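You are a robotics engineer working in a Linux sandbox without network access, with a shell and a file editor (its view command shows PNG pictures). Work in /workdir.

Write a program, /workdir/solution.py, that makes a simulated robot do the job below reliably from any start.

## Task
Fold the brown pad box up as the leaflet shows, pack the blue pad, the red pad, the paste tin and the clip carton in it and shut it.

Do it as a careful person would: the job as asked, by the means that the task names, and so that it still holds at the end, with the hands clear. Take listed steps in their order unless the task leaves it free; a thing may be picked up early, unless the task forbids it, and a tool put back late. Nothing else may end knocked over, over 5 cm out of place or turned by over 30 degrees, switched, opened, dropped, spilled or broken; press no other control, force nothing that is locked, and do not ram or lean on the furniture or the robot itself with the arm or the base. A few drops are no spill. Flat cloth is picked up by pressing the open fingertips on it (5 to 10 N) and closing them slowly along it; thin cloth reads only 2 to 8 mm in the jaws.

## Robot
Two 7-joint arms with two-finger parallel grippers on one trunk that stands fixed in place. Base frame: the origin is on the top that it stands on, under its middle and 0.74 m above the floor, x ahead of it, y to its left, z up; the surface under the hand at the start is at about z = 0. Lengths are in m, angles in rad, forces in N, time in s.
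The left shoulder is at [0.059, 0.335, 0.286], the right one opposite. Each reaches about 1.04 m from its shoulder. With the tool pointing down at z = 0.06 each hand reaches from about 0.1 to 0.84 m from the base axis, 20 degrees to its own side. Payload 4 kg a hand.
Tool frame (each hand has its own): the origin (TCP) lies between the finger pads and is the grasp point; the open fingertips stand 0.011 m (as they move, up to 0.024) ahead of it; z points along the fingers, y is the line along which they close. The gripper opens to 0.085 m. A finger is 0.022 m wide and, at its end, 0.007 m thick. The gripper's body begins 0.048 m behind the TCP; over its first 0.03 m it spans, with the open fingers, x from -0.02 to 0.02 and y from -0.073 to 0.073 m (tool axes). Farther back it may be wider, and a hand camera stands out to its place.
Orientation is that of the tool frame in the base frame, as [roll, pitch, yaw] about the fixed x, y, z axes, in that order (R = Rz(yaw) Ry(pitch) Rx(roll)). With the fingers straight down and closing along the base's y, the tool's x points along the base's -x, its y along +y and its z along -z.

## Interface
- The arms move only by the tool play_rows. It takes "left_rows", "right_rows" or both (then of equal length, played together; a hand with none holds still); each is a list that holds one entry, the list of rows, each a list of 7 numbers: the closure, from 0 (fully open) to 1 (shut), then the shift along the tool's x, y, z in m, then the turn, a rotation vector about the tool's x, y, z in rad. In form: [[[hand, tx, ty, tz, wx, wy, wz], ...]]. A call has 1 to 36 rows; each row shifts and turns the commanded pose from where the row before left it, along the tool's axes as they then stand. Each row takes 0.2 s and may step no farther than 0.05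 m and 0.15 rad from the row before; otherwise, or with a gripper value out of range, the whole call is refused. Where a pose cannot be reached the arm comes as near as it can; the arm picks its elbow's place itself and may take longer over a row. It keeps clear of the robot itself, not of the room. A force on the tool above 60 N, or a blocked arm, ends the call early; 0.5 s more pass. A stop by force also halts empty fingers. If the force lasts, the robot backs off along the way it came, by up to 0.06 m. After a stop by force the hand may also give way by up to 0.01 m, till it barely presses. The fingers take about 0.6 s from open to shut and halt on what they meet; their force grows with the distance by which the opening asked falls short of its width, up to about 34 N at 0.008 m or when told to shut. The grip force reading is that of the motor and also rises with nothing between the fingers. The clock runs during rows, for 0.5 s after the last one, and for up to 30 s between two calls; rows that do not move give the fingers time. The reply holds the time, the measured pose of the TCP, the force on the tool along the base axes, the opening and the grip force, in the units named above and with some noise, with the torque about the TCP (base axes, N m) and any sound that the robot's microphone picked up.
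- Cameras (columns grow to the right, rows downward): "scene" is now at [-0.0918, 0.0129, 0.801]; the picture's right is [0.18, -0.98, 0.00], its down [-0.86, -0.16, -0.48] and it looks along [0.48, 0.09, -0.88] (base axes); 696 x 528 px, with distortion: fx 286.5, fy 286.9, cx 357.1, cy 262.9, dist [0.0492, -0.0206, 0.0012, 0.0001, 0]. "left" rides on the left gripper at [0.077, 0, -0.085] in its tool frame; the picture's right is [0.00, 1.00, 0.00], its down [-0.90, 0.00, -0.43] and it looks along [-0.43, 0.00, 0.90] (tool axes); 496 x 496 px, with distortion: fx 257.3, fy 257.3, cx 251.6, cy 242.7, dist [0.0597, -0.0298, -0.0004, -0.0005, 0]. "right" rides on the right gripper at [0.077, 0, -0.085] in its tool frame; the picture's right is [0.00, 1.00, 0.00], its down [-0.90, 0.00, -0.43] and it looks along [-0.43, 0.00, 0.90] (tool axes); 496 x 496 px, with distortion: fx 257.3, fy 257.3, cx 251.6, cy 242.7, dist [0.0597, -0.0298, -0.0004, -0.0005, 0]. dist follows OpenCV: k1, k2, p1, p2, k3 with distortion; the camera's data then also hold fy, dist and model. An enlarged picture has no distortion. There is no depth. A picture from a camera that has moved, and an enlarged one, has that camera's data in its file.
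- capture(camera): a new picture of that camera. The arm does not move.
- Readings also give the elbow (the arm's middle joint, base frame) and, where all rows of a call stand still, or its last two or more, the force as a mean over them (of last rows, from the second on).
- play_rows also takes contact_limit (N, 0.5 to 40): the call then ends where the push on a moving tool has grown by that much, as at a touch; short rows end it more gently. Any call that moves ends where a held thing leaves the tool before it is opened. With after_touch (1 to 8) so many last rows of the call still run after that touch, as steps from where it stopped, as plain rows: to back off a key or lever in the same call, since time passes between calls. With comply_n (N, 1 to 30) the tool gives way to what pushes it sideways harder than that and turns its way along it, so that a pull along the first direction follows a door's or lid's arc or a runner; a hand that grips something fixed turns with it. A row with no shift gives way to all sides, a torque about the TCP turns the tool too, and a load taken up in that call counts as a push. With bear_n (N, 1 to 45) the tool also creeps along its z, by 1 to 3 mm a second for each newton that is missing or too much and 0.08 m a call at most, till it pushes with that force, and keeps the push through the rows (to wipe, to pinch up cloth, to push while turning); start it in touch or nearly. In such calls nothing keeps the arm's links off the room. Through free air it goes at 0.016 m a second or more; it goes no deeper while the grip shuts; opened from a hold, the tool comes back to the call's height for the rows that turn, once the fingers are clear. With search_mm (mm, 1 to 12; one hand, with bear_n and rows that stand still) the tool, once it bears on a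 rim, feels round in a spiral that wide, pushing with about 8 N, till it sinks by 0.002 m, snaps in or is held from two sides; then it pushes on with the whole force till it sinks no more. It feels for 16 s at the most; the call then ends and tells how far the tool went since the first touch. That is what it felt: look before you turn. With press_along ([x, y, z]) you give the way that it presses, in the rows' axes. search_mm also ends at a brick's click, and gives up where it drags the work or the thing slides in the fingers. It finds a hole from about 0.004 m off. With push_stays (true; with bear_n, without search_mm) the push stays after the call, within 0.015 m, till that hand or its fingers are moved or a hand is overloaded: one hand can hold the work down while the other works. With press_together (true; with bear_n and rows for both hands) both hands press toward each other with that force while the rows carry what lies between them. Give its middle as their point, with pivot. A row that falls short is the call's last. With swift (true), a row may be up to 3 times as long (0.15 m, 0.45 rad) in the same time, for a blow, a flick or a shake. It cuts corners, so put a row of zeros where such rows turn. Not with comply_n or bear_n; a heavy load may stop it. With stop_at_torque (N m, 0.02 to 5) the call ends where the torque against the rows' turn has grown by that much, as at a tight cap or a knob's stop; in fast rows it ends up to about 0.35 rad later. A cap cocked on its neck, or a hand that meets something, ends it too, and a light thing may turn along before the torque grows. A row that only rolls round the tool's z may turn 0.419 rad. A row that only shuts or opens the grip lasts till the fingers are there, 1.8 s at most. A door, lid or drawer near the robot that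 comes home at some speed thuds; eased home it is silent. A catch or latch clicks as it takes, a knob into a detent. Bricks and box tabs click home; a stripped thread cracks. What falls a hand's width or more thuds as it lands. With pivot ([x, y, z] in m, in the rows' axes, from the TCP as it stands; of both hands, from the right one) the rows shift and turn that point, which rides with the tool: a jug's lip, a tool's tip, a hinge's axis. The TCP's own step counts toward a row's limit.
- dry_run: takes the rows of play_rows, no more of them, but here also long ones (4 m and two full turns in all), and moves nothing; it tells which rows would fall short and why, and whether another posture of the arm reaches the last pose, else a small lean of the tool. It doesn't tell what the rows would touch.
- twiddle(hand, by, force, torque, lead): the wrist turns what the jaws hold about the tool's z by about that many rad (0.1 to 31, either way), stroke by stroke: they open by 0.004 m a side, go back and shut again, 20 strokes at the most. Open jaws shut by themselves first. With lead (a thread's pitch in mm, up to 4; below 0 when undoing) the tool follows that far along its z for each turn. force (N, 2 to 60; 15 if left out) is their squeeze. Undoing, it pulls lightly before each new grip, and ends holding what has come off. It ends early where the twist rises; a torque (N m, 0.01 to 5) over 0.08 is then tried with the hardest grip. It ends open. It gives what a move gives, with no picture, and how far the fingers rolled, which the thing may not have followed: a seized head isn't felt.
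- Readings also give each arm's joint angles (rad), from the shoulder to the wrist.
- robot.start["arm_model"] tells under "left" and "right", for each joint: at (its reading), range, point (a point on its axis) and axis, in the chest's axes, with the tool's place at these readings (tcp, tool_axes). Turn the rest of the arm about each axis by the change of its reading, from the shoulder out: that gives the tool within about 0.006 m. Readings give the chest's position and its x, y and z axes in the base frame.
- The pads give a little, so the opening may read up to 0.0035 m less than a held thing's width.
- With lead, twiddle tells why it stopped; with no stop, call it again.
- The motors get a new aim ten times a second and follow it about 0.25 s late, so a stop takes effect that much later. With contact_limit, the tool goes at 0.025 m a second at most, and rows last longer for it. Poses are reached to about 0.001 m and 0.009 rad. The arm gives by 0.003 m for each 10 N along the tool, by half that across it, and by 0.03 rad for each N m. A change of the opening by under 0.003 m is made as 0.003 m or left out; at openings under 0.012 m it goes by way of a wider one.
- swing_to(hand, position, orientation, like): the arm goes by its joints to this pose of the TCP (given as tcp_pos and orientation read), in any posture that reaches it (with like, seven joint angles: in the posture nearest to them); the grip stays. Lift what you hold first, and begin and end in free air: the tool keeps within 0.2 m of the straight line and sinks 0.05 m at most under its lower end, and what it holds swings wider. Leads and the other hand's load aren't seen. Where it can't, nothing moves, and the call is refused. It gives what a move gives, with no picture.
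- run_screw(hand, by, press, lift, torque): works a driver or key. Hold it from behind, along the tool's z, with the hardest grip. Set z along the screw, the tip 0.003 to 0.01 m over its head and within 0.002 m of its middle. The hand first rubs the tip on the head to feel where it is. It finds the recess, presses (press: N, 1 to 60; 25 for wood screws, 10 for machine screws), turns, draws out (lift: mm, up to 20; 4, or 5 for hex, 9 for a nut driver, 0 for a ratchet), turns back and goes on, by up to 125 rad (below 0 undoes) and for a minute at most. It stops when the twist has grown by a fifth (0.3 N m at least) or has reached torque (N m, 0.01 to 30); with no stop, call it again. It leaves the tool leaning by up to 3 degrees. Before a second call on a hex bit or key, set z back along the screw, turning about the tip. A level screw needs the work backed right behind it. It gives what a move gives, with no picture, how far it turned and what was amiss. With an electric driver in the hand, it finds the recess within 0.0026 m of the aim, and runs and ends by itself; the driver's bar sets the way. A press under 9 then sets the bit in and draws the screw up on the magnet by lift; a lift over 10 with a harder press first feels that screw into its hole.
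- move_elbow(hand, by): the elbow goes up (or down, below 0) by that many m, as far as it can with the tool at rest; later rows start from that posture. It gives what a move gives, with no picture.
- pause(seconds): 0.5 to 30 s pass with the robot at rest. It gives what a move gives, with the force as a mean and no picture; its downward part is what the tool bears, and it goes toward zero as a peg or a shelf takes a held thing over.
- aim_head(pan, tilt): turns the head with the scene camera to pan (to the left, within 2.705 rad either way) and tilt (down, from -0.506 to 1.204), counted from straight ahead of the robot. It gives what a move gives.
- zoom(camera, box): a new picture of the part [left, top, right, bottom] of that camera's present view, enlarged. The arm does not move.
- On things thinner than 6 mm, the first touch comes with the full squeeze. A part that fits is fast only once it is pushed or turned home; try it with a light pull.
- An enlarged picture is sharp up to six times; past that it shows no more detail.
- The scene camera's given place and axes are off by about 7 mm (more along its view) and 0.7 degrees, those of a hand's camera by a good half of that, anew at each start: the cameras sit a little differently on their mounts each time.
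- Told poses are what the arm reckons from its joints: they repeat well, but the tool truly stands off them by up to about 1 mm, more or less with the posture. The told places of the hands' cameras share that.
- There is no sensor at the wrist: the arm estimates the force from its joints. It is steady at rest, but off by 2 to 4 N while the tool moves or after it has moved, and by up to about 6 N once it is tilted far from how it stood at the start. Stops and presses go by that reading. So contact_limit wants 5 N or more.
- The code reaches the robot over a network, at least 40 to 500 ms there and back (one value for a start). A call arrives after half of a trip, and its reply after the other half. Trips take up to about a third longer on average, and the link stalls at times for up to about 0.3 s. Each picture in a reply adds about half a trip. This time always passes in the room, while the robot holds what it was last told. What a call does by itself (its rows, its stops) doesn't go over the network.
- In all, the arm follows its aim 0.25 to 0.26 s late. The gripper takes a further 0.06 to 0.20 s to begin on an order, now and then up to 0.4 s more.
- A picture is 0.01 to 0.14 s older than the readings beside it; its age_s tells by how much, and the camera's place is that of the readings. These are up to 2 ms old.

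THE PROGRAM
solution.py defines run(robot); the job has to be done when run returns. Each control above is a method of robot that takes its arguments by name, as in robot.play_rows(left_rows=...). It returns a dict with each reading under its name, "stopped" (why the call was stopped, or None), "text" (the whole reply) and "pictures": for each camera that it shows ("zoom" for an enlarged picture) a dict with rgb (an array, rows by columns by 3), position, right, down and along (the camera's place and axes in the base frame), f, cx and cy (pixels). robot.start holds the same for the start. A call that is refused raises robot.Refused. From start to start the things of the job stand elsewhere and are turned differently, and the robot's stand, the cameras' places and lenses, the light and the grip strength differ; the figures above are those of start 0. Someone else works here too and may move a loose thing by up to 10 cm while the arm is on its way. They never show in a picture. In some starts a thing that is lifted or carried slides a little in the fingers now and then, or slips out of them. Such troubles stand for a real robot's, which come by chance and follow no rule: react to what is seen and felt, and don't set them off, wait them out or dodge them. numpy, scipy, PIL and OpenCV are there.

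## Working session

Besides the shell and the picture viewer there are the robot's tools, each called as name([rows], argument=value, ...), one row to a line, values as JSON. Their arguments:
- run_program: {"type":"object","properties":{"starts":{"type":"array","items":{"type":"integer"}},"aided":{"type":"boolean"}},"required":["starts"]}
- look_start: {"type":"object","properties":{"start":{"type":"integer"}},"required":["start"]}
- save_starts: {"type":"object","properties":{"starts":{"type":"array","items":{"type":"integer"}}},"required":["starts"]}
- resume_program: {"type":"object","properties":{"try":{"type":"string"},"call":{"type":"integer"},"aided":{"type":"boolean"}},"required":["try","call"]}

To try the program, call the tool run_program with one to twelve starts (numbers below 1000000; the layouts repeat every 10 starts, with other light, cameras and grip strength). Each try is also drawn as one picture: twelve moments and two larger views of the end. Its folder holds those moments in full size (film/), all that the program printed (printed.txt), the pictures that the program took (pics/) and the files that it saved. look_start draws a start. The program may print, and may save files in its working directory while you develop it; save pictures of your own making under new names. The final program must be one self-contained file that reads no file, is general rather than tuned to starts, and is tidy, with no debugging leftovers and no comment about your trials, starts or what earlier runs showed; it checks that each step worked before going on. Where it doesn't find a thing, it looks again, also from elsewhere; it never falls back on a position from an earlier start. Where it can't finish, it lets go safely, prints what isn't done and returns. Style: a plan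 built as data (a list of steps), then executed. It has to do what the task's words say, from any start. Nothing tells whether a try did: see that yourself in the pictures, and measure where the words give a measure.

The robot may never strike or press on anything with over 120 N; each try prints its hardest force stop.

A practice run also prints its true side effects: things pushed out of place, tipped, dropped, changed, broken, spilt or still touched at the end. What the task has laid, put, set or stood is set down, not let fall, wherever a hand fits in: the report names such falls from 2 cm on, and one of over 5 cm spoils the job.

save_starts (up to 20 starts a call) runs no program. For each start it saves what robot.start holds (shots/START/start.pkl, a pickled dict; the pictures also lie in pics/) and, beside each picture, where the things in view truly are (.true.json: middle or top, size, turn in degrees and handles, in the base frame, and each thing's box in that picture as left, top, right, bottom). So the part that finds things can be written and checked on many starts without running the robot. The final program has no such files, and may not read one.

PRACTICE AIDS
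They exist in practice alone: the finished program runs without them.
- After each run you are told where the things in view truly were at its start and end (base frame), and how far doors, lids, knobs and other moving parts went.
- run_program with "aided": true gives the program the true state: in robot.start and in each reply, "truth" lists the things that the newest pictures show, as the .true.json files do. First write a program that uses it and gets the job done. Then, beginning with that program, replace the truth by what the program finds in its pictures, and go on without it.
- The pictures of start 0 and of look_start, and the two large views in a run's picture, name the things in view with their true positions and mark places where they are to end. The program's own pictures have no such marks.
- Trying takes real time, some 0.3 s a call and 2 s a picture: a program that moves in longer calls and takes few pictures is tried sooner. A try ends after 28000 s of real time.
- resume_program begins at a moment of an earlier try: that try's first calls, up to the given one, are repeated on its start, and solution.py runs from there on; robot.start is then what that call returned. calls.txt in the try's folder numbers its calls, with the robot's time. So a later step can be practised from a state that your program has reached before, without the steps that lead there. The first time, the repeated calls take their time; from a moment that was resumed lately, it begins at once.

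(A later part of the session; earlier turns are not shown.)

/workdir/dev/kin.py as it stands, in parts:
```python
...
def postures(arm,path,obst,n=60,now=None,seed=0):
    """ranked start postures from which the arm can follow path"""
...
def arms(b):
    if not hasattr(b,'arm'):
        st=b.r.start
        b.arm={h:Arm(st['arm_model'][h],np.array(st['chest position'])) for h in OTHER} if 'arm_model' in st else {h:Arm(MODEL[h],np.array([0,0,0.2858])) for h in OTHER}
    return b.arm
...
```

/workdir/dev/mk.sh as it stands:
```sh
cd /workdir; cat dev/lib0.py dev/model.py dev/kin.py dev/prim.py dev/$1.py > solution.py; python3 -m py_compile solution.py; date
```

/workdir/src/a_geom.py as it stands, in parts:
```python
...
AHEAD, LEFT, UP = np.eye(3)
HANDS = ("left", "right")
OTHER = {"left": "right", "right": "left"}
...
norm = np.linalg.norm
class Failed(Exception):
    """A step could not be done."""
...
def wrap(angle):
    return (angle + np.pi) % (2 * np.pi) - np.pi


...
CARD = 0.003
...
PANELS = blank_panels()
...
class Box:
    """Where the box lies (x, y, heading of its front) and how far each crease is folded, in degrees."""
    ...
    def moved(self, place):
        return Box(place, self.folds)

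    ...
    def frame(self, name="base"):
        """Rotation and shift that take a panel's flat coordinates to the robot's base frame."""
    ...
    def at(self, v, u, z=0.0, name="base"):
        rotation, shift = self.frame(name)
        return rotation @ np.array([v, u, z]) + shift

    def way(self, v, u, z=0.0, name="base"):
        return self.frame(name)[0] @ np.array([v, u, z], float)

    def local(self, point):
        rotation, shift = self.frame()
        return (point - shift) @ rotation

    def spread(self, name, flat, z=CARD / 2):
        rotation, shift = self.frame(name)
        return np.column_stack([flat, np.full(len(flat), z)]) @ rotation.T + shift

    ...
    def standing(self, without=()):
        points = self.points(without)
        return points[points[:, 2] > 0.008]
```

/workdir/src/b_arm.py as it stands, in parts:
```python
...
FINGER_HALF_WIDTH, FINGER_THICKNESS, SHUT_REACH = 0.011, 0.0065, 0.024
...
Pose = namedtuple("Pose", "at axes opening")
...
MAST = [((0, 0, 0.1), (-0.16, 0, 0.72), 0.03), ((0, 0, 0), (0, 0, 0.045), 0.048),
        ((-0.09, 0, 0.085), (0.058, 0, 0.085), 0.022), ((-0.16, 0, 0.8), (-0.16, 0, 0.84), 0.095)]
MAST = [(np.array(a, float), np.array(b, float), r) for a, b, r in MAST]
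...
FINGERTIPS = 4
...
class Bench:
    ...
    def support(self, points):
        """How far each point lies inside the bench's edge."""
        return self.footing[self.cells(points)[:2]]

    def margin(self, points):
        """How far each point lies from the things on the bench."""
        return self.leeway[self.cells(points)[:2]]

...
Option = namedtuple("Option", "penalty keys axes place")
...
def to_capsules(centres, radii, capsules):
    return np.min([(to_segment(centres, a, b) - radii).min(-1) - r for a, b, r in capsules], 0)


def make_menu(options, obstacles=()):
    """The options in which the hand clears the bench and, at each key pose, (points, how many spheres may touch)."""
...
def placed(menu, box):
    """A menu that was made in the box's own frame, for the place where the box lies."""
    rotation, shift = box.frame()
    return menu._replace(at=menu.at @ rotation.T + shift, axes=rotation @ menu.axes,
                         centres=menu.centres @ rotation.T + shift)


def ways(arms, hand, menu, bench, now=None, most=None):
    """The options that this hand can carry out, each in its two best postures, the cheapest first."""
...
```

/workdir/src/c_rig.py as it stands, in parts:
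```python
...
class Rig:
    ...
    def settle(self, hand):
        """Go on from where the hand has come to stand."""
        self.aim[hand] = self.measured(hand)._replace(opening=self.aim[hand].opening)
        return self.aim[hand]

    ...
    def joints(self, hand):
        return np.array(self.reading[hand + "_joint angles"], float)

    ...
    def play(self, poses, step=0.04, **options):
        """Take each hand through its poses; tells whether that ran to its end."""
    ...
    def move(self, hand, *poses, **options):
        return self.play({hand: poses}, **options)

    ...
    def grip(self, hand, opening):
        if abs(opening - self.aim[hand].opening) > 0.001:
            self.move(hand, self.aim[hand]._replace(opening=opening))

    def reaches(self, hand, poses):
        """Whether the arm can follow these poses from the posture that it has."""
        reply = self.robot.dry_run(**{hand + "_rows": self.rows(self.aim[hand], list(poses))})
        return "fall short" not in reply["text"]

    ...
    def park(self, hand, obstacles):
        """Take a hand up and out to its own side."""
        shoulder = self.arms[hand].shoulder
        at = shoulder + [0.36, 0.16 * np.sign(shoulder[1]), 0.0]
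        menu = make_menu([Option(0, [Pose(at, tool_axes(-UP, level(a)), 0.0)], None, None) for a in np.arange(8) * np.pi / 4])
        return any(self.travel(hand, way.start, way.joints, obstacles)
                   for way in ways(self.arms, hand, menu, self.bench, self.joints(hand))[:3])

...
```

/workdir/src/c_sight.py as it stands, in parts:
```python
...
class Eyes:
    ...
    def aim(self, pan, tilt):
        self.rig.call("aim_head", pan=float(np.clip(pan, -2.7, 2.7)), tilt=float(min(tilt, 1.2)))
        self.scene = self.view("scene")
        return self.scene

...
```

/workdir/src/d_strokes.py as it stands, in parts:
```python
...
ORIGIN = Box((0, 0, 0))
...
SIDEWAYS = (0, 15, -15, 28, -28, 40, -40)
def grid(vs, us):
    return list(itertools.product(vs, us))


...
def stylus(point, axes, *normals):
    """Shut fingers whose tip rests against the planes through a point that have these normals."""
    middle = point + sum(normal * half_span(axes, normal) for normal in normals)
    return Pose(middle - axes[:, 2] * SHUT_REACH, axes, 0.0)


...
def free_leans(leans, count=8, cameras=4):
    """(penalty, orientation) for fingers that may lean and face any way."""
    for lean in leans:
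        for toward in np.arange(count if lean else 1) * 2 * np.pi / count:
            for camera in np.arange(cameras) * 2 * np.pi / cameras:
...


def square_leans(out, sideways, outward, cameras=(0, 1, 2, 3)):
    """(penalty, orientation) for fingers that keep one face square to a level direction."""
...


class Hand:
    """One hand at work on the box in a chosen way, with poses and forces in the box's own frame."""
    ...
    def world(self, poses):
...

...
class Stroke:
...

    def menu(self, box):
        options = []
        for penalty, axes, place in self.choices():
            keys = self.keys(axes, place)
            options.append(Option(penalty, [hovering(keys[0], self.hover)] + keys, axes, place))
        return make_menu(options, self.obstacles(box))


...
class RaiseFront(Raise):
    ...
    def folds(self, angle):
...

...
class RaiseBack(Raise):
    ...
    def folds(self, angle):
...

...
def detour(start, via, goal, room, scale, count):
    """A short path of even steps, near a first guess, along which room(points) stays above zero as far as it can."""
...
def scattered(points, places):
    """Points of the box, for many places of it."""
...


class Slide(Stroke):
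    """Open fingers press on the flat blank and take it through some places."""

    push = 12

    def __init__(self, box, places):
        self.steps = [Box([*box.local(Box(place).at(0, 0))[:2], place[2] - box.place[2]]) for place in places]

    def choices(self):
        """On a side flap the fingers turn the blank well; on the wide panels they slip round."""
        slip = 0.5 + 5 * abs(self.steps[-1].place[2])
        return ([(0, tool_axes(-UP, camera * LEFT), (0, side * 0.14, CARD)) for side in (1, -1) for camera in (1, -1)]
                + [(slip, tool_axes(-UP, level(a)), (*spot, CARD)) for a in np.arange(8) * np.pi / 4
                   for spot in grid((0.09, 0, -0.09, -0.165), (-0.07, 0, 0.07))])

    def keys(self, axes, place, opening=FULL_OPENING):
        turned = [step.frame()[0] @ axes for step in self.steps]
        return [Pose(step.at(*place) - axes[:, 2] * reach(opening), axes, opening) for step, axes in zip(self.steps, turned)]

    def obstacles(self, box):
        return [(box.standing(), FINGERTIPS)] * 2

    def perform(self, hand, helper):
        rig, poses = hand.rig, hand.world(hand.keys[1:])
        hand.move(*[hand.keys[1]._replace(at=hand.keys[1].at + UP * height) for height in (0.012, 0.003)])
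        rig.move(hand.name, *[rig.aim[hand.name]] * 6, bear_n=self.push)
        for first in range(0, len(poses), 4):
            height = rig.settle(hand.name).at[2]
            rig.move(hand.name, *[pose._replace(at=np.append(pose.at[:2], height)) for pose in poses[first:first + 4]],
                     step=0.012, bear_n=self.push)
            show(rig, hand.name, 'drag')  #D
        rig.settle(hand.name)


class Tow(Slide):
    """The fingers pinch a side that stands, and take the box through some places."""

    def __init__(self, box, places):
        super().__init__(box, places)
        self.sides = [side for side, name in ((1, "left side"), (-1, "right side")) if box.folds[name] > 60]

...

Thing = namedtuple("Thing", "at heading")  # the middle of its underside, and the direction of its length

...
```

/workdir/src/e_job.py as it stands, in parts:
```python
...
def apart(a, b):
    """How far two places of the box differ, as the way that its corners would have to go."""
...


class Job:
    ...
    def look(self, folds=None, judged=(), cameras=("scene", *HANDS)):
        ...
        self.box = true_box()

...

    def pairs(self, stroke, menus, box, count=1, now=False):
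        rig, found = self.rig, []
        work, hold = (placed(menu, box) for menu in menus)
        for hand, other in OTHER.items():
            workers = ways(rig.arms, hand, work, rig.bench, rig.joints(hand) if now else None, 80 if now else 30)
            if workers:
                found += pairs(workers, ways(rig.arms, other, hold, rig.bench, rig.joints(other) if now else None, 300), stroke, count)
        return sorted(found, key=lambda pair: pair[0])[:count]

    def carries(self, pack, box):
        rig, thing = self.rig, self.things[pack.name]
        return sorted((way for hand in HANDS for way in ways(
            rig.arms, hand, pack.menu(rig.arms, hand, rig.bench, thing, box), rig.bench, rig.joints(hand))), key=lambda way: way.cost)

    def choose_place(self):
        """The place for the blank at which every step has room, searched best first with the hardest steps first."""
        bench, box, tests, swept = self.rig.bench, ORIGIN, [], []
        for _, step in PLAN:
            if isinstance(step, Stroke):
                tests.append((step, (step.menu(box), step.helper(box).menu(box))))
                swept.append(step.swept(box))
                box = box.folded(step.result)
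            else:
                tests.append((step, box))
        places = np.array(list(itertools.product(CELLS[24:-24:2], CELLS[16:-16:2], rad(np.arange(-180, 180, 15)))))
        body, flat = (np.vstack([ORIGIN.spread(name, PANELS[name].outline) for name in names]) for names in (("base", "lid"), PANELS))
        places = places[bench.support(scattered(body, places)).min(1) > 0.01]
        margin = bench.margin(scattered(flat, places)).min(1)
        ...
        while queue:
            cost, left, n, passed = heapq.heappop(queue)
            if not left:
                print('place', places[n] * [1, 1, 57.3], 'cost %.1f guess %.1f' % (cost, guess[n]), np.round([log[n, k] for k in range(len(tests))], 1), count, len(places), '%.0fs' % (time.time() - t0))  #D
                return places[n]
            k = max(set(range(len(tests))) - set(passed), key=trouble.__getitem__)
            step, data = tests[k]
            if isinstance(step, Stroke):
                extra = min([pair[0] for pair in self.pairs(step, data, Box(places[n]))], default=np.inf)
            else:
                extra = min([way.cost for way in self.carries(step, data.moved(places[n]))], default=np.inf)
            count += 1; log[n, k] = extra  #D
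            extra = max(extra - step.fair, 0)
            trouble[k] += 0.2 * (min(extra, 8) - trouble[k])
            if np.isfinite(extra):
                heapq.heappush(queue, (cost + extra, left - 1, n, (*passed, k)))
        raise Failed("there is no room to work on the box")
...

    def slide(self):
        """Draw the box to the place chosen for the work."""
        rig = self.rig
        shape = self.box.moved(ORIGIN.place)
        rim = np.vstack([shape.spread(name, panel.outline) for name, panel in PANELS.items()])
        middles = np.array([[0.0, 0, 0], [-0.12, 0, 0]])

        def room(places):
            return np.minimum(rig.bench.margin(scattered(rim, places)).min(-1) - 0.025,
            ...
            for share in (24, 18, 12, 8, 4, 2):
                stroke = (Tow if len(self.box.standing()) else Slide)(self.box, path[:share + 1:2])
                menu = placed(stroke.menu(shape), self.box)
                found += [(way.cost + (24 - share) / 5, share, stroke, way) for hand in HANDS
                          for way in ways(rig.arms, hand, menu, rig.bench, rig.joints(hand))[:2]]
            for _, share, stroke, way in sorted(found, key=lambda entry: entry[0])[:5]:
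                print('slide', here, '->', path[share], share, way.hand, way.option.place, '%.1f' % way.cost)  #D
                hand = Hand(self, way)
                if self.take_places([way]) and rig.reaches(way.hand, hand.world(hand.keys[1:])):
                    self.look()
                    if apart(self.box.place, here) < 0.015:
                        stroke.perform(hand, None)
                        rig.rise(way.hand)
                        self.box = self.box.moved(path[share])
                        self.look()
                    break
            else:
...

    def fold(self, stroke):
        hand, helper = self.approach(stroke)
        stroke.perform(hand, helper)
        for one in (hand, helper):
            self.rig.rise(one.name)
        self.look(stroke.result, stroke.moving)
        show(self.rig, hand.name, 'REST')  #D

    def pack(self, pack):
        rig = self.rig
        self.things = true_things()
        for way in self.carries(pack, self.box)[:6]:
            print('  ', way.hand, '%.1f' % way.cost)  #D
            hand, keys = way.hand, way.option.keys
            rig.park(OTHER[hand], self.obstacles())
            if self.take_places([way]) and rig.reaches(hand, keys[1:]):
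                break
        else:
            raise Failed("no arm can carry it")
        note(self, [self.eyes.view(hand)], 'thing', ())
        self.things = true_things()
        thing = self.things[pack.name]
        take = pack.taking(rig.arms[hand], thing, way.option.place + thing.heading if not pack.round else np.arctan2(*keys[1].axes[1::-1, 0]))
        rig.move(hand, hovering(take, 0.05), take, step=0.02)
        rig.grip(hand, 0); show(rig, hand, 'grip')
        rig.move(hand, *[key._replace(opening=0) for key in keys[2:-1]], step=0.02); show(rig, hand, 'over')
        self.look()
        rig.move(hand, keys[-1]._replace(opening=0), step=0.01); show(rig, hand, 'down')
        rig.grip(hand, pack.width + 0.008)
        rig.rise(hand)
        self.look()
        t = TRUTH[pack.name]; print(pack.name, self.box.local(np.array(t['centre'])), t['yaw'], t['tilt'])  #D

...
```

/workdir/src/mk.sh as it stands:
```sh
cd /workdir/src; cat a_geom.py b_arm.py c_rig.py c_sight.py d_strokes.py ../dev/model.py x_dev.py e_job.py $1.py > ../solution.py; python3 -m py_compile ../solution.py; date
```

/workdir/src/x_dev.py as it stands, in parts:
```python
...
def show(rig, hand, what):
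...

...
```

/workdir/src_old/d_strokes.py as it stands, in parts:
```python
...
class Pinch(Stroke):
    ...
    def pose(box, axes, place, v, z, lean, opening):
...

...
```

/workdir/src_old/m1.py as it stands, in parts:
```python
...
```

run_program(starts=[14,13], aided=true)

```text
start 14: the program ran to its end; ended at 1025 s after 722 calls; force stops 0; side effects: none; picture: runs/046_start14/film.png
truly, at the start (base frame, m): brown pad box middle [0.264, -0.018, 0.002], turned 92.0 degrees; blue pad middle [0.43, 0.238, 0.021], turned 89.0 degrees; brown pad box inside top [0.262, -0.018, 0.003], turned 92.0 degrees; red pad middle [0.353, 0.242, 0.021], turned 84.0 degrees; paste tin middle [0.274, 0.246, 0.023], turned 95.0 degrees; clip carton middle [0.199, 0.249, 0.023], turned 91.0 degrees; brown pad box wall top middle [0.374, -0.015, 0.002], turned to -0.0 degrees (shut 90.0, open 0.0); brown pad box inner wall middle [0.399, -0.014, 0.002], turned to -0.0 degrees (shut 90.0, open 0.0); brown pad box front wall middle [0.35, -0.015, 0.002], turned to -0.0 degrees (shut 90.0, open 0.0); brown pad box right front ear middle [0.347, 0.125, 0.002], turned to -0.0 degrees (shut 90.0, open 0.0); brown pad box right side middle [0.259, 0.122, 0.002], turned to 0.0 degrees (shut 90.0, open 0.0); brown pad box left front ear middle [0.356, -0.156, 0.002], turned to -0.0 degrees (shut 90.0, open 0.0); brown pad box back wall middle [0.178, -0.021, 0.002], turned to -0.0 degrees (shut 90.0, open 0.0); pad kit board middle [0.314, 0.244, 0.006], turned 87.0 degrees; brown pad box right back ear middle [0.174, 0.119, 0.002], turned to 0.0 degrees (shut 90.0, open 0.0); brown pad box left side middle [0.268, -0.159, 0.002], turned to 0.0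 degrees (shut 90.0, open 0.0)
truly, at the end (base frame, m): brown pad box middle [0.372, -0.097, 0.002], turned 129.0 degrees; beige shorts middle [0.222, -0.629, 0.036], its own corners (two of the hem, then the upper outer ends) [[0.272, -0.641, 0.001], [0.266, -0.524, 0.001], [0.156, -0.511, 0.004], [0.134, -0.66, 0.002]], the middle of its top edge [0.202, -0.553, 0.001], 17% lying open; pad kit board middle [0.314, 0.244, 0.006], turned 87.0 degrees; brown pad box left lid wing middle [0.439, -0.187, 0.03], turned to 96.3 degrees (shut 90.0, open 0.0); brown pad box left side middle [0.447, -0.189, 0.023], turned to 89.0 degrees (shut 90.0, open 0.0); brown pad box back wall middle [0.321, -0.138, 0.023], turned to 86.9 degrees (shut 90.0, open 0.0)
truly, parts that move: brown pad box wall top turns from 90 (shut) to 0 (open) degrees: -0 at the start, -0 to 121.3 on the way, 83.5 at the end; brown pad box inner wall turns from 90 (shut) to 0 (open) degrees: -0 at the start, -4.5 to 98 on the way, 95.5 at the end; brown pad box front wall turns from 90 (shut) to 0 (open) degrees: -0 at the start, -0.1 to 91.4 on the way, 89.3 at the end; brown pad box right front ear turns from 90 (shut) to 0 (open) degrees: -0 at the start, -77.4 to 145.4 on the way, 89.5 at the end; brown pad box right side turns from 90 (shut) to 0 (open) degrees: 0 at the start, -0.1 to 160.7 on the way, 88.6 at the end; brown pad box left front ear turns from 90 (shut) to 0 (open) degrees: -0 at the start, -72.7 to 146.8 on the way, 89.5 at the end; brown pad box back wall turns from 90 (shut) to 0 (open) degrees: -0 at the start, -0.2 to 90.6 on the way, 86.9 at the end; brown pad box right back ear turns from 90 (shut) to 0 (open) degrees: 0 at the start, -77.7 to 154 on the way, 89.4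 at the end
| lag [0 0 0] F [-1 -1  0] w44 | 0.375 -0.094 39 t0 #654 910s
paste tin [0.022 0.055 0.014] 90.0 0
== 17 pack the clip carton #659
   right 0.2
  grip    F89 R83 I96 B36 T46 | lag [0 0 1] F [ 0 -2  1] w70 | 0.375 -0.094 39 t0 #666 926s
  over    F89 R83 I96 B36 T46 | lag [0 0 0] F [ 0 -2  0] w70 | 0.375 -0.094 39 t0 #667 932s
  down    F89 R83 I96 B36 T46 | lag [0 0 0] F [ 0 -1  2] w70 | 0.375 -0.094 39 t0 #671 935s
clip carton [ 0.021 -0.036  0.014] 129.0 0
== 18 shut the lid #676
  costs ['1.6', '1.7', '1.8', '1.8', '1.8']
   left z[ 0.   -0.47 -0.88] x[ 1. -0.  0.] 0 c0.9 right z[-0.5   0.22 -0.84] x[-0.  -1.  -0.3] 0 c0.8
  sett1359 F89 R83 I96 B36 T46 | lag [1 0 0] F [4 0 2] w0 | 0.375 -0.094 39 t0 #689 972s
  perf1363 F89 R83 I96 B91 L28 T46 | lag [-1  0  1] F [-2  0  5] w0 | 0.374 -0.095 39 t0 #692 977s
  perf1365 F89 R83 I96 B91 L28 T46 | lag [0 0 1] F [-2 -2  0] w0 | 0.374 -0.095 39 t0 #693 978s
  perf1366 F89 R83 I96 B91 L59 T46 | lag [0 1 1] F [-1 -1  4] w0 | 0.374 -0.095 39 t0 #694 981s
  perf1370 F89 R83 I96 B89 L64 T58 | lag [0 0 1] F [ 0 -1  3] w0 | 0.374 -0.095 39 t0 #698 986s
  perf1372 F89 R83 I96 B89 L64 T58 | lag [-1  0  0] F [-1  1  2] w0 | 0.374 -0.095 39 t0 #699 989s
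  perf1374 F89 R83 I96 B90 L62 T59 | lag [-4  0  0] F [-5 -1  1] w0 | 0.374 -0.095 39 t0 #700 990s
  perf1376 F89 R83 I96 B90 L62 T74 | lag [0 0 1] F [ 4 -1  4] w0 | 0.374 -0.095 39 t0 #701 992s
  perf1376 F89 R83 I96 B90 L64 T85 | lag [2 0 2] F [ 8 -1  6] w0 | 0.374 -0.095 39 t0 #702 993s
  perf1376 F89 R83 I96 B87 L68 T97 | lag [3 0 2] F [ 8 -1  5] w0 | 0.374 -0.095 39 t0 #703 994s
  perf1376 F89 R83 I96 B86 L72 T98 | lag [4 0 3] F [ 8 -2  4] w0 | 0.374 -0.095 39 t0 #704 995s
  perf1376 F89 R83 I96 B86 L77 T100 | lag [4 0 2] F [ 9 -2  4] w0 | 0.374 -0.095 39 t0 #705 996s
  perf1376 F89 R83 I96 B86 L80 T101 | lag [ 4 -1  4] F [ 6 -2  5] w0 | 0.374 -0.095 39 t0 #706 998s
  perf1378 F89 R83 I96 B86 L81 T92 | lag [0 0 4] F [ 0  3 10] w0 | 0.372 -0.097 39 t0 #708 1001s
  perf1381 F89 R84 I96 B87 L92 T88 | lag [1 0 2] F [ 0 -1  6] w0 | 0.372 -0.097 39 t0 #710 1005s
  perf1382 F89 R84 I96 B87 L92 T87 | lag [-1  0  0] F [-1  1  0] w0 | 0.372 -0.097 39 t0 #711 1007s
  REST    F89 R84 I96 B87 L92 T87 | lag [-1  1  0] F [0 1 1] w0 | 0.372 -0.097 39 t0 #716 1009s
  END     F89 R84 I96 B87 L92 T87 lS89 rS89 lfe90 rfe90 lbe89 rbe89 lW90 rW96 | lag [0 0 0] F [ 0 -1  0] w0 | 0.372 -0.097 38 t0 #722 1024s
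.
.
.
.
.
.
.
.
.
.
.
.
.
.
.
.
.
.
.
.
.
.
.
.
.
.
.
.
.
.
.
.
.
.
.
.
.
.
.
.

start 13: the program ran to its end; ended at 258 s after 205 calls; force stops 0; side effects: none; picture: runs/046_start13/film.png
truly, at the start (base frame, m): brown pad box middle [0.077, -0.127, 0.002], turned 51.0 degrees; blue pad middle [0.344, -0.049, 0.021], turned 51.0 degrees; brown pad box inside top [0.075, -0.126, 0.003], turned 51.0 degrees; red pad middle [0.286, 0.001, 0.021], turned 46.0 degrees; paste tin middle [0.226, 0.053, 0.023], turned 57.0 degrees; clip carton middle [0.169, 0.102, 0.023], turned 53.0 degrees; pad kit board middle [0.256, 0.027, 0.006], turned 49.0 degrees; brown pad box inner wall middle [0.182, -0.212, 0.002], turned to -0.0 degrees (shut 90.0, open 0.0); brown pad box right front ear middle [0.233, -0.073, 0.002], turned to -0.0 degrees (shut 90.0, open 0.0); brown pad box wall top middle [0.163, -0.197, 0.002], turned to -0.0 degrees (shut 90.0, open 0.0); brown pad box front wall middle [0.144, -0.181, 0.002], turned to -0.0 degrees (shut 90.0, open 0.0)
truly, at the end (base frame, m): brown pad box middle [-0.165, -0.166, 0.002], turned 129.0 degrees; blue pad middle [0.344, -0.049, 0.021], turned 51.0 degrees; brown pad box inside top [-0.166, -0.167, 0.003], turned 129.0 degrees; red pad middle [0.286, 0.001, 0.021], turned 46.0 degrees; paste tin middle [0.226, 0.053, 0.023], turned 57.0 degrees; clip carton middle [0.169, 0.102, 0.023], turned 53.0 degrees; brown pad box left side middle [-0.077, -0.275, 0.002], turned to -0.0 degrees (shut 90.0, open 0.0); brown pad box left front ear middle [-0.008, -0.22, 0.002], turned to 0.3 degrees (shut 90.0, open 0.0); brown pad box left back ear middle [-0.143, -0.328, 0.002], turned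 to 0.6 degrees (shut 90.0, open 0.0); brown pad box front wall middle [-0.098, -0.112, 0.002], turned to 0.1 degrees (shut 90.0, open 0.0); brown pad box back wall middle [-0.232, -0.219, 0.002], turned to 0.0 degrees (shut 90.0, open 0.0); brown pad box left lid wing middle [-0.215, -0.373, 0.002], turned to 0.1 degrees (shut 90.0, open 0.0); brown pad box wall top middle [-0.078, -0.096, 0.002], turned to 0.1 degrees (shut 90.0, open 0.0); brown pad box inner wall middle [-0.059, -0.081, 0.002], turned to 0.0 degrees (shut 90.0, open 0.0); brown pad box lid middle [-0.294, -0.27, 0.002], turned to -0.0 degrees (shut 90.0, open 0.0); brown pad box right side middle [-0.253, -0.056, 0.002], turned to 0.3 degrees (shut 90.0, open 0.0)
truly, parts that move: brown pad box inner wall turns from 90 (shut) to 0 (open) degrees: -0 at the start, -0 to -0 on the way, 0 at the end; brown pad box right front ear turns from 90 (shut) to 0 (open) degrees: -0 at the start, -0 to 0.1 on the way, 0.1 at the end; brown pad box wall top turns from 90 (shut) to 0 (open) degrees: -0 at the start, -0 to 0.2 on the way, 0.1 at the end; brown pad box front wall turns from 90 (shut) to 0 (open) degrees: -0 at the start, -0 to 0.2 on the way, 0.1 at the end; brown pad box back wall turns from 90 (shut) to 0 (open) degrees: -0 at the start, -0 to 0.1 on the way, 0 at the end; brown pad box left side turns from 90 (shut) to 0 (open) degrees: 0 at the start, 0 to 0.3 on the way, -0 at the end; brown pad box left back ear turns from 90 (shut) to 0 (open) degrees: 0 at the start, 0 to 0.6 on the way, 0.6 at the end; brown pad box lid turns from 90 (shut) to 0 (open) degrees: -0 at the start, -0.1 to -0 on the way, -0 at the end
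 drag     | lag [ 1  1 -2] F [ 6 -3 10] w85 | -0.121 -0.156 12 t0 #135 189s
  drag     | lag [-1  0  0] F [ 4 -3  9] w85 | -0.130 -0.156 13 t0 #136 190s
   STOP stopped in row 3 (left hand): the held thing left the tool; the commanded pose is now the measured one
slide [-0.13  -0.156  0.233] -> [-0.175 -0.175  0.785] 24 left (0, -0.14, 0.003) 0.3
  perf1459  | lag [ 0 -1  0] F [-1 -1  1] w85 | -0.130 -0.156 13 t0 #148 202s
  drag     | lag [-4 -2  0] F [-3  0 13] w85 | -0.135 -0.159 16 t0 #150 206s
  drag     | lag [-1  0  0] F [-7 -1 11] w85 | -0.140 -0.160 22 t0 #151 207s
  drag     | lag [-1 -1  0] F [-6 -2 12] w85 | -0.144 -0.162 28 t0 #152 209s
  drag     | lag [ 0 -1  0] F [-6 -4 12] w85 | -0.145 -0.161 29 t0 #153 210s
slide [-0.145 -0.16   0.505] -> [-0.175 -0.175  0.785] 24 left (0, -0.14, 0.003) 0.2
  perf1459  | lag [0 0 0] F [-1 -2  0] w85 | -0.145 -0.160 29 t0 #164 218s
  drag     | lag [-1 -2  0] F [-1 -2 10] w85 | -0.146 -0.161 29 t0 #166 222s
  drag     | lag [-1 -1 -1] F [-1 -3 12] w85 | -0.152 -0.162 32 t0 #167 223s
  drag     | lag [-2  0  0] F [-4 -4 11] w85 | -0.155 -0.162 34 t0 #168 224s
  drag     | lag [-1  1  0] F [-4 -3 11] w85 | -0.156 -0.162 35 t0 #169 225s
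slide [-0.156 -0.162  0.603] -> [-0.175 -0.175  0.785] 24 left (0, -0.14, 0.003) 0.1
  perf1459  | lag [0 0 0] F [ 0 -1  1] w85 | -0.156 -0.162 35 t0 #180 234s
  drag     | lag [-1 -1  0] F [ 1 -2 10] w85 | -0.157 -0.164 34 t0 #182 237s
  drag     | lag [-1 -1  0] F [-1 -3 11] w85 | -0.161 -0.165 37 t0 #183 239s
  drag     | lag [-2  0  0] F [-3 -4 12] w85 | -0.162 -0.165 37 t0 #184 240s
  drag     | lag [-2  0  0] F [-5 -4 11] w85 | -0.162 -0.166 37 t0 #185 241s
slide [-0.162 -0.165  0.66 ] -> [-0.175 -0.175  0.785] 24 left (0, -0.14, 0.003) 0.1
  perf1459  | lag [ 0  1 -1] F [-2 -1  0] w85 | -0.162 -0.165 38 t0 #196 249s
  drag     | lag [-1 -1  0] F [ 0  0 12] w85 | -0.162 -0.165 37 t0 #198 252s
  drag     | lag [ 0 -2  0] F [ 0 -2 11] w85 | -0.163 -0.166 37 t0 #199 254s
  drag     | lag [-1 -1  0] F [-2 -2 12] w85 | -0.164 -0.166 39 t0 #200 255s
  drag     | lag [0 0 0] F [-2 -4 12] w85 | -0.165 -0.166 39 t0 #201 256s
Traceback (most recent call last):
  File "solution.py", line 1875, in prepare
    self.slide()
    ~~~~~~~~~~^^
  File "solution.py", line 1805, in slide
    raise Failed("the box could not be drawn to a free place")
<run_path>.Failed: the box could not be drawn to a free place
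.
.
.
.
.
.
.
.
.
.
.
.
.
.
.
.
.
.
.
.
.
.
.
.
.
.
.
.
.
.
.
.
.
.
.
.
.
.
.
.
```

```bash
cd /workdir; sed -i "s|print('.\\\\n' \* 40)|print('-' * 2400)|" src/m1.py; head -6 src/m1.py; grep -E "^==|REST|^slide|^place|STOP|refused|dry|swing off|beyond|costs|BAD|>>" runs/046_start14/printed.txt | cut -c1-170 | head -90; echo; grep -E "^slide|^place|STOP" runs/046_start13/printed.txt | cut -c1-120
```

```text
def run(robot):
    try: run_(robot)
    except Exception as e:
        import traceback; traceback.print_exc(limit=-2, file=sys.stdout)
    print('-' * 2400)
def run_(robot):
place [ 0.375 -0.075 45.003] cost 1.3 guess 1.2 [0.1 0.  0.1 1.3 0.2 0.1 0.  1.2 0.3 0.3 0.1 0.1 1.1 2.6 0.3 0.4 0.2 0.5 1.3] 93 1775 34s
slide [ 0.264 -0.018  0.034] -> [ 0.375 -0.075  0.785] 24 right (0, 0.14, 0.003) 0.2
   STOP stopped in row 3 (right hand): the held thing left the tool; the commanded pose is now the measured one
slide [ 0.322 -0.085  0.384] -> [ 0.375 -0.075  0.785] 24 right (0, 0.14, 0.003) 0.0
slide [ 0.348 -0.088  0.559] -> [ 0.375 -0.075  0.785] 24 right (0, 0.14, 0.003) 0.0
slide [ 0.356 -0.087  0.628] -> [ 0.375 -0.075  0.785] 24 right (0, 0.14, 0.003) 0.0
slide [ 0.359 -0.087  0.646] -> [ 0.375 -0.075  0.785] 24 right (0, 0.14, 0.003) 0.0
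slide [ 0.36  -0.086  0.646] -> [ 0.375 -0.075  0.785] 24 right (0, 0.14, 0.003) 0.0
   STOP stopped in row 2 (right hand): the held thing left the tool; the commanded pose is now the measured one
slide [ 0.361 -0.086  0.663] -> [ 0.375 -0.075  0.785] 24 right (0, 0.14, 0.003) 0.0
slide [ 0.363 -0.086  0.681] -> [ 0.375 -0.075  0.785] 24 right (0, 0.14, 0.003) 0.0
slide [ 0.366 -0.084  0.698] -> [ 0.375 -0.075  0.785] 24 right (0, 0.14, 0.003) 0.0
slide [ 0.366 -0.084  0.698] -> [ 0.375 -0.075  0.785] 24 right (0, 0.14, 0.003) 0.0
slide [ 0.368 -0.083  0.698] -> [ 0.375 -0.075  0.785] 24 right (0, 0.14, 0.003) 0.0
slide [ 0.368 -0.083  0.698] -> [ 0.375 -0.075  0.785] 24 right (0, 0.14, 0.003) 0.0
== 0 fold the left side up #232
  costs ['0.4', '0.4', '0.4', '0.4', '0.4']
   beyond -0.0004913858160249737
  REST    lS89 lfe-37 lbe-37 | lag [0 0 0] F [ 0 -1  0] w0 | 0.370 -0.083 41 t0 #265 391s
== 1 fold the right side up #265
  costs ['0.2', '0.3', '0.4', '0.4', '0.5']
   beyond 0.0010139114488901951
  REST    rS88 lfe-37 rfe-34 lbe-37 rbe-34 | lag [0 1 0] F [ 0  0 -1] w0 | 0.371 -0.084 41 t0 #298 434s
== 2 turn the left front ear in #298
  costs ['0.3', '0.3', '0.4', '0.4', '0.4']
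   refused swing_to it found no way there; nothing moved
   refused swing_to it found no way there; nothing moved
   refused swing_to it found no way there; nothing moved
   refused swing_to it found no way there; nothing moved
  REST    lfe74 rfe-34 lbe-37 rbe-34 | lag [0 0 0] F [ 0 -1  1] w0 | 0.371 -0.084 41 t0 #324 461s
== 3 turn the right front ear in #324
  costs ['1.5', '1.6', '1.6', '1.6', '1.6']
  REST    rfe75 lbe-37 rbe-34 | lag [0 0 0] F [-2 -1  1] w0 | 0.372 -0.085 41 t0 #345 486s
== 4 turn the left back ear in #345
  costs ['0.4', '0.4', '0.4', '0.4', '0.4']
  REST    lbe78 rbe-34 | lag [0 0 0] F [-1  0 -2] w0 | 0.372 -0.085 41 t0 #365 510s
== 5 turn the right back ear in #365
  costs ['0.3', '0.4', '0.4', '0.5', '0.5']
  REST    rbe82 | lag [0 0 0] F [-1  0  0] w0 | 0.372 -0.085 41 t0 #386 537s
== 6 crease the top of the front wall #386
  costs ['0.8', '0.9', '1.0', '1.0', '1.1']
   beyond -0.003
  REST    R62 I3 | lag [ 0  0 -1] F [-2 -2  0] w0 | 0.371 -0.089 42 t0 #414 574s
== 7 raise the front wall #414
  costs ['1.2', '1.2', '1.2', '1.3', '1.3']
  REST    F44 R44 | lag [0 0 0] F [-1 -2  1] w41 | 0.370 -0.092 40 t0 #437 602s
== 8 roll the front wall over the ears #437
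  costs ['0.5', '0.5', '0.5', '0.6', '0.6']
  REST    F41 R57 I26 | lag [0 0 0] F [-1 -2 -1] w0 | 0.370 -0.094 40 t0 #462 635s
== 9 press its tabs into the slots #462
  costs ['0.5', '0.6', '0.6', '0.6', '0.6']
    >> heard: click, click
  REST    F89 R83 I96 | lag [ 0  0 -1] F [-1  0  0] w35 | 0.371 -0.094 40 t0 #491 678s
== 10 fold the left wing of the lid up #491
  costs ['0.3', '0.4', '0.4', '0.4', '0.4']
   beyond -0.0006402669245604321
  REST    F89 R83 I96 lW99 | lag [0 1 0] F [-1  1  0] w0 | 0.372 -0.094 40 t0 #523 718s
== 11 fold the right wing of the lid up #523
  costs ['0.4', '0.4', '0.5', '0.5', '0.5']
   beyond -0.0014475570722219597
  REST    F89 R83 I96 rW98 | lag [0 0 0] F [ 1  0 -1] w0 | 0.371 -0.095 40 t0 #556 758s
== 12 fold the tuck of the lid up #556
  costs ['1.2', '1.4', '1.4', '1.5', '1.5']
   beyond -0.003
  REST    F89 R83 I96 T46 | lag [0 1 0] F [-1  1  1] w0 | 0.374 -0.095 39 t0 #584 796s
== 13 raise the back wall #584
  costs ['2.7', '2.8', '2.9', '3.0', '3.0']
  REST    F89 R83 I96 B36 L-2 T46 | lag [0 0 0] F [-1  0 -1] w41 | 0.375 -0.094 39 t0 #606 826s
== 14 pack the blue pad #606
== 15 pack the red pad #624
== 16 pack the paste tin #642
== 17 pack the clip carton #659
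== 18 shut the lid #676
  costs ['1.6', '1.7', '1.8', '1.8', '1.8']
  REST    F89 R84 I96 B87 L92 T87 | lag [-1  1  0] F [0 1 1] w0 | 0.372 -0.097 39 t0 #716 1009s

place [-0.175 -0.175 45.003] cost 7.3 guess 4.0 [0.6 1.4 0.6 0.7 0.3 1.  1.4 1.9 0.6 0.9 0.2 0.4 2.9 4.1 0.7 0.8 0.7 1.3
slide [ 0.077 -0.127 -0.681] -> [-0.033 -0.202 -0.429] 8 left (0, 0.07, 0.003) 2.0
slide [-0.005 -0.174 -0.639] -> [-0.019 -0.174 -0.521] 2 left (0, -0.14, 0.003) 1.0
slide [-0.016 -0.176 -0.558] -> [-0.029 -0.176 -0.446] 2 left (0, -0.14, 0.003) 1.1
slide [-0.026 -0.178 -0.486] -> [-0.038 -0.178 -0.38 ] 2 left (0.09, 0.07, 0.003) 1.2
slide [-0.037 -0.176 -0.424] -> [-0.047 -0.177 -0.32 ] 2 left (0.09, 0.07, 0.003) 1.0
slide [-0.045 -0.177 -0.37 ] -> [-0.055 -0.176 -0.27 ] 2 left (0.09, 0.07, 0.003) 1.0
slide [-0.053 -0.175 -0.326] -> [-0.175 -0.175  0.785] 24 left (0, -0.14, 0.003) 3.2
slide [-0.082 -0.157  0.038] -> [-0.175 -0.175  0.785] 24 left (0, -0.07, 0.003) 4.4
   STOP stopped in row 3 (left hand): the held thing left the tool; the commanded pose is now the measured one
slide [-0.13  -0.156  0.233] -> [-0.175 -0.175  0.785] 24 left (0, -0.14, 0.003) 0.3
slide [-0.145 -0.16   0.505] -> [-0.175 -0.175  0.785] 24 left (0, -0.14, 0.003) 0.2
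slide [-0.156 -0.162  0.603] -> [-0.175 -0.175  0.785] 24 left (0, -0.14, 0.003) 0.1
slide [-0.162 -0.165  0.66 ] -> [-0.175 -0.175  0.785] 24 left (0, -0.14, 0.003) 0.1
```

View /workdir/runs/046_start14/film.png

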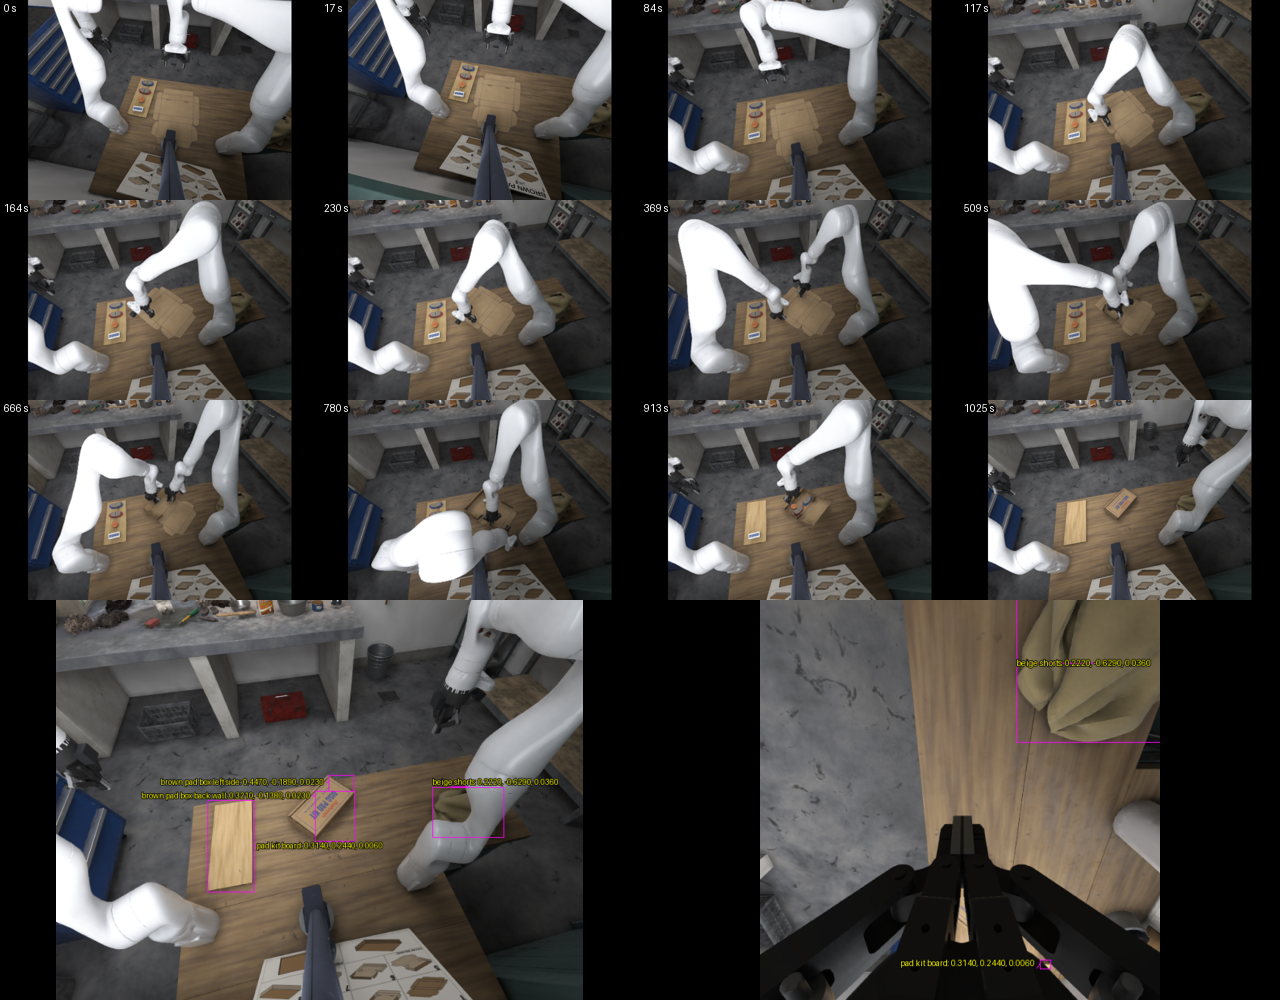

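```bash
cd /workdir; python3 - <<'E'
s=open('src/d_strokes.py').read()
def rep(a,b,n=1):
    global s
    assert s.count(a)>=1,a
    s=s.replace(a,b,n)
a=s.index("class Slide("); b=s.index("Thing = namedtuple")
s=s[:a]+'''class Slide(Stroke):
    """Both hands press on the flat blank and take it through some places."""

    hold, tolerance = 10, 0.025
    spots = (grid((0.135, 0.085, 0.0, -0.085, -0.14, -0.2), (-0.09, 0, 0.09))
             + grid((0.085, 0, -0.085), (-0.138, 0.138)) + grid((-0.24,), (-0.07, 0, 0.07)))

    def __init__(self, box, places):
        self.steps = [Box([*box.local(Box(place).at(0, 0))[:2], place[2] - box.place[2]]) for place in places]
        self.meetings = [(k, k) for k in range(len(places) + 1)]

    def choices(self):
        return [(penalty, axes, spot) for penalty, axes in free_leans((0, 25), 6) for spot in self.spots]

    def keys(self, axes, place):
        return [stylus(step.at(*place, CARD), axes, UP) for step in self.steps]

    def twist(self, place, spots):
        return (0.22 / np.maximum(norm(spots - place, axis=1), 0.01)) ** 3

    def helper(self, box):
        return self

    def perform(self, hand, helper):
        rig, paths = hand.rig, {}
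        for one in (hand, helper):
            self.settle(one)
            depth = rig.aim[one.name].at[2] - one.keys[1].at[2]
            paths[one.name] = [pose._replace(at=pose.at + UP * depth) for pose in one.world(one.keys[1:])]
        count = int(max(norm(b.at - a.at) for path in paths.values() for a, b in zip(path, path[1:])) / 0.012) + 1
        rig.play({name: [a._replace(at=at) for a, b in zip(path, path[1:]) for at in np.linspace(a.at, b.at, count + 1)[1:]]
                  for name, path in paths.items()})
        for one in (hand, helper): show(rig, one.name, 'drag')  #D


class Tow(Slide):
    """One hand pinches a side that stands, and takes the box through some places."""

    tolerance = 0.008

    def __init__(self, box, places):
        super().__init__(box, places)
        self.sides = [side for side, name in ((1, "left side"), (-1, "right side")) if box.folds[name] > 60]

    def choices(self):
        return [(penalty, axes, (v, side * 0.119, 0.03)) for side in self.sides for v in (0, 0.03, -0.03)
                for penalty, axes in square_leans(LEFT, SIDEWAYS, (0,), (1, 3))]

    def keys(self, axes, place):
        turned = [step.frame()[0] @ axes for step in self.steps]
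        return [Pose(step.at(*place) - axes[:, 2] * SHUT_REACH, axes, 0.03) for step, axes in zip(self.steps, turned)]

    def obstacles(self, box):
        return [(box.standing(), FINGERTIPS)] * 2

    def helper(self, box):
        return None

    def perform(self, hand):
        hand.move(hand.keys[1])
        hand.grip(0)
        hand.move(*[key._replace(opening=0) for key in hand.keys[1:]], step=0.015)
        hand.grip(0.03)


'''+s[b:]
rep('''    def menu(self, box):
        options = []''','''    def menus(self, box):
        """The options of each hand that takes part, in the box's own frame."""
        box = box.moved(ORIGIN.place)
        helper, own = self.helper(box), self.menu(box)
        return [own] if helper is None else [own, own if helper is self else helper.menu(box)]

    def menu(self, box):
        options = []''')
open('src/d_strokes.py','w').write(s)

s=open('src/e_job.py').read()
a=s.index("    def pairs(self"); b=s.index("    def carries(")
s=s[:a]+'''    def teams(self, stroke, menus, box, count=1, now=False):
        """The cheapest ways to do a stroke, as (cost, worker, helper); now counts in the travel from the present postures."""
        rig, found = self.rig, []

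        def ways_of(hand, menu, most):
            return ways(rig.arms, hand, placed(menu, box), rig.bench, rig.joints(hand) if now else None, most)

        for hand, other in OTHER.items():
            workers = ways_of(hand, menus[0], 80 if now else 30)
            if len(menus) == 1:
                found += [(way.cost, way) for way in workers]
            elif workers:
                found += pairs(workers, ways_of(other, menus[1], 300), stroke, count)
        return sorted(found, key=lambda team: team[0])[:count]

'''+s[b:]
rep("(step.menu(box), step.helper(box).menu(box))","step.menus(box)")
rep("min([pair[0] for pair in self.pairs(step, data, Box(places[n]))]","min([team[0] for team in self.teams(step, data, Box(places[n]))]")
a=s.index("    def slide(self"); b=s.index("    def fold(self")
s=s[:a]+'''    def course(self):
        """Places that lead the box from where it is to the place chosen for the work."""
        rig, here, shape = self.rig, self.box.place, self.box.moved(ORIGIN.place)
        rim = np.vstack([shape.spread(name, panel.outline) for name, panel in PANELS.items()])
        middles = np.array([[0.0, 0, 0], [-0.12, 0, 0]])
        posts = MAST + [arm.column for arm in rig.arms.values()]

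        def room(places):
            corners = scattered(rim, places)
            free = to_capsules(corners, np.where(rim[:, 2] > 0.008, 0.02, -1), posts) if len(shape.standing()) else 1
            return np.minimum(np.minimum(rig.bench.margin(corners).min(-1) - 0.02, free),
                              rig.bench.support(scattered(middles, places)).min(-1) - 0.07)

        spin = wrap(self.place[2] - here[2])
        goals = [np.append(self.place[:2], here[2] + a) for a in (spin, spin - 2 * np.pi * np.sign(spin))[:1 + (abs(spin) > 2)]]
        if apart(here, self.place) < 0.06:
            return np.linspace(here, goals[0], 25)
        return min((detour(here, (here + goal) / 2, goal, room, np.array([1, 1, 0.2]), 24) for goal in goals),
                   key=lambda found: found[1])[0]

    def slide(self):
        """Bring the box to the place chosen for the work, in as few legs as the arms' reach allows."""
        kind = Tow if len(self.box.standing()) else Slide
        for _ in range(8):
            if apart(self.box.place, self.place) < kind.tolerance:
                return
            course, found = self.course(), []
            for share in (24, 18, 12, 6):
                stroke = kind(self.box, course[:share + 1:3])
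                found += [(cost + (24 - share) / 3, course[share], stroke, team)
                          for cost, *team in self.teams(stroke, stroke.menus(self.box), self.box, 2, True)]
                if any(entry[0] < (30 - share) / 3 for entry in found):
                    break
            for c_, goal, stroke, team in sorted(found, key=lambda entry: entry[0])[:5]:
                print('slide', self.box.place, '->', goal, [(w.hand, w.option.place) for w in team], '%.1f' % c_)  #D
                hands = self.take_up(team)
                if hands:
                    if apart(self.box.place, course[0]) < 0.012:
                        stroke.perform(*hands)
                        self.rise()
                        self.box = self.box.moved(goal)
                        self.look()
                    break
            else:
                return

    def rise(self):
        for hand in HANDS:
            self.rig.rise(hand)

    def take_places(self, team):
        rig = self.rig
        self.rise()
        if len(team) == 1:
            rig.park(OTHER[team[0].hand], self.obstacles())
        return rig.take_places(team[::-1], self.obstacles()) and rig.play({way.hand: [way.start] for way in team})

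    def take_up(self, team):
        """Bring the hands over the box and look at it from there; gives the hands, if the arms can go on."""
        hands = [Hand(self, way) for way in team]
        if self.take_places(team) and all(self.rig.reaches(hand.name, hand.world(hand.keys[1:])) for hand in hands):
            self.look()
            return hands
        return None

    def approach(self, stroke):
        """Bring both hands over the box for a stroke, and let one take hold."""
        for attempt in range(4):
            if apart(self.box.place, self.place) > (0.02 if attempt else 0.03):
                self.slide()
            planned = self.box.place
            found = self.teams(stroke, stroke.menus(self.box), self.box, 5, True)
            print('  costs', ['%.1f' % f[0] for f in found])  #D
            if not found or found[0][0] > stroke.fair + 2.5 and not attempt:
                self.slide()
                continue
            for _, *team in found:
                print('  ', *['%s z%s x%s %s c%.1f' % (w.hand, w.option.axes[:, 2].round(2), w.option.axes[:, 0].round(1), w.option.place, w.cost) for w in team])  #D
                hands = self.take_up(team)
                if hands and apart(self.box.place, planned) > 0.015:
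                    break
                if hands:
                    stroke.settle(hands[1])
                    self.look(cameras=("scene", hands[0].name))
                    return hands
        raise Failed("the arms find no way to the box")

'''+s[b:]
rep('''            rig.park(OTHER[hand], self.obstacles())
            if self.take_places([way])''','''            if self.take_places([way])''')
open('src/e_job.py','w').write(s)
s=open('src/c_rig.py').read()
rep('''        menu = make_menu([Option(0, [Pose(at,''','''        if norm(self.aim[hand].at - at) < 0.05:
            return True
        menu = make_menu([Option(0, [Pose(at,''')
open('src/c_rig.py','w').write(s)
E
sh src/mk.sh m1
```

```text
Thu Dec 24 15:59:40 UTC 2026
```

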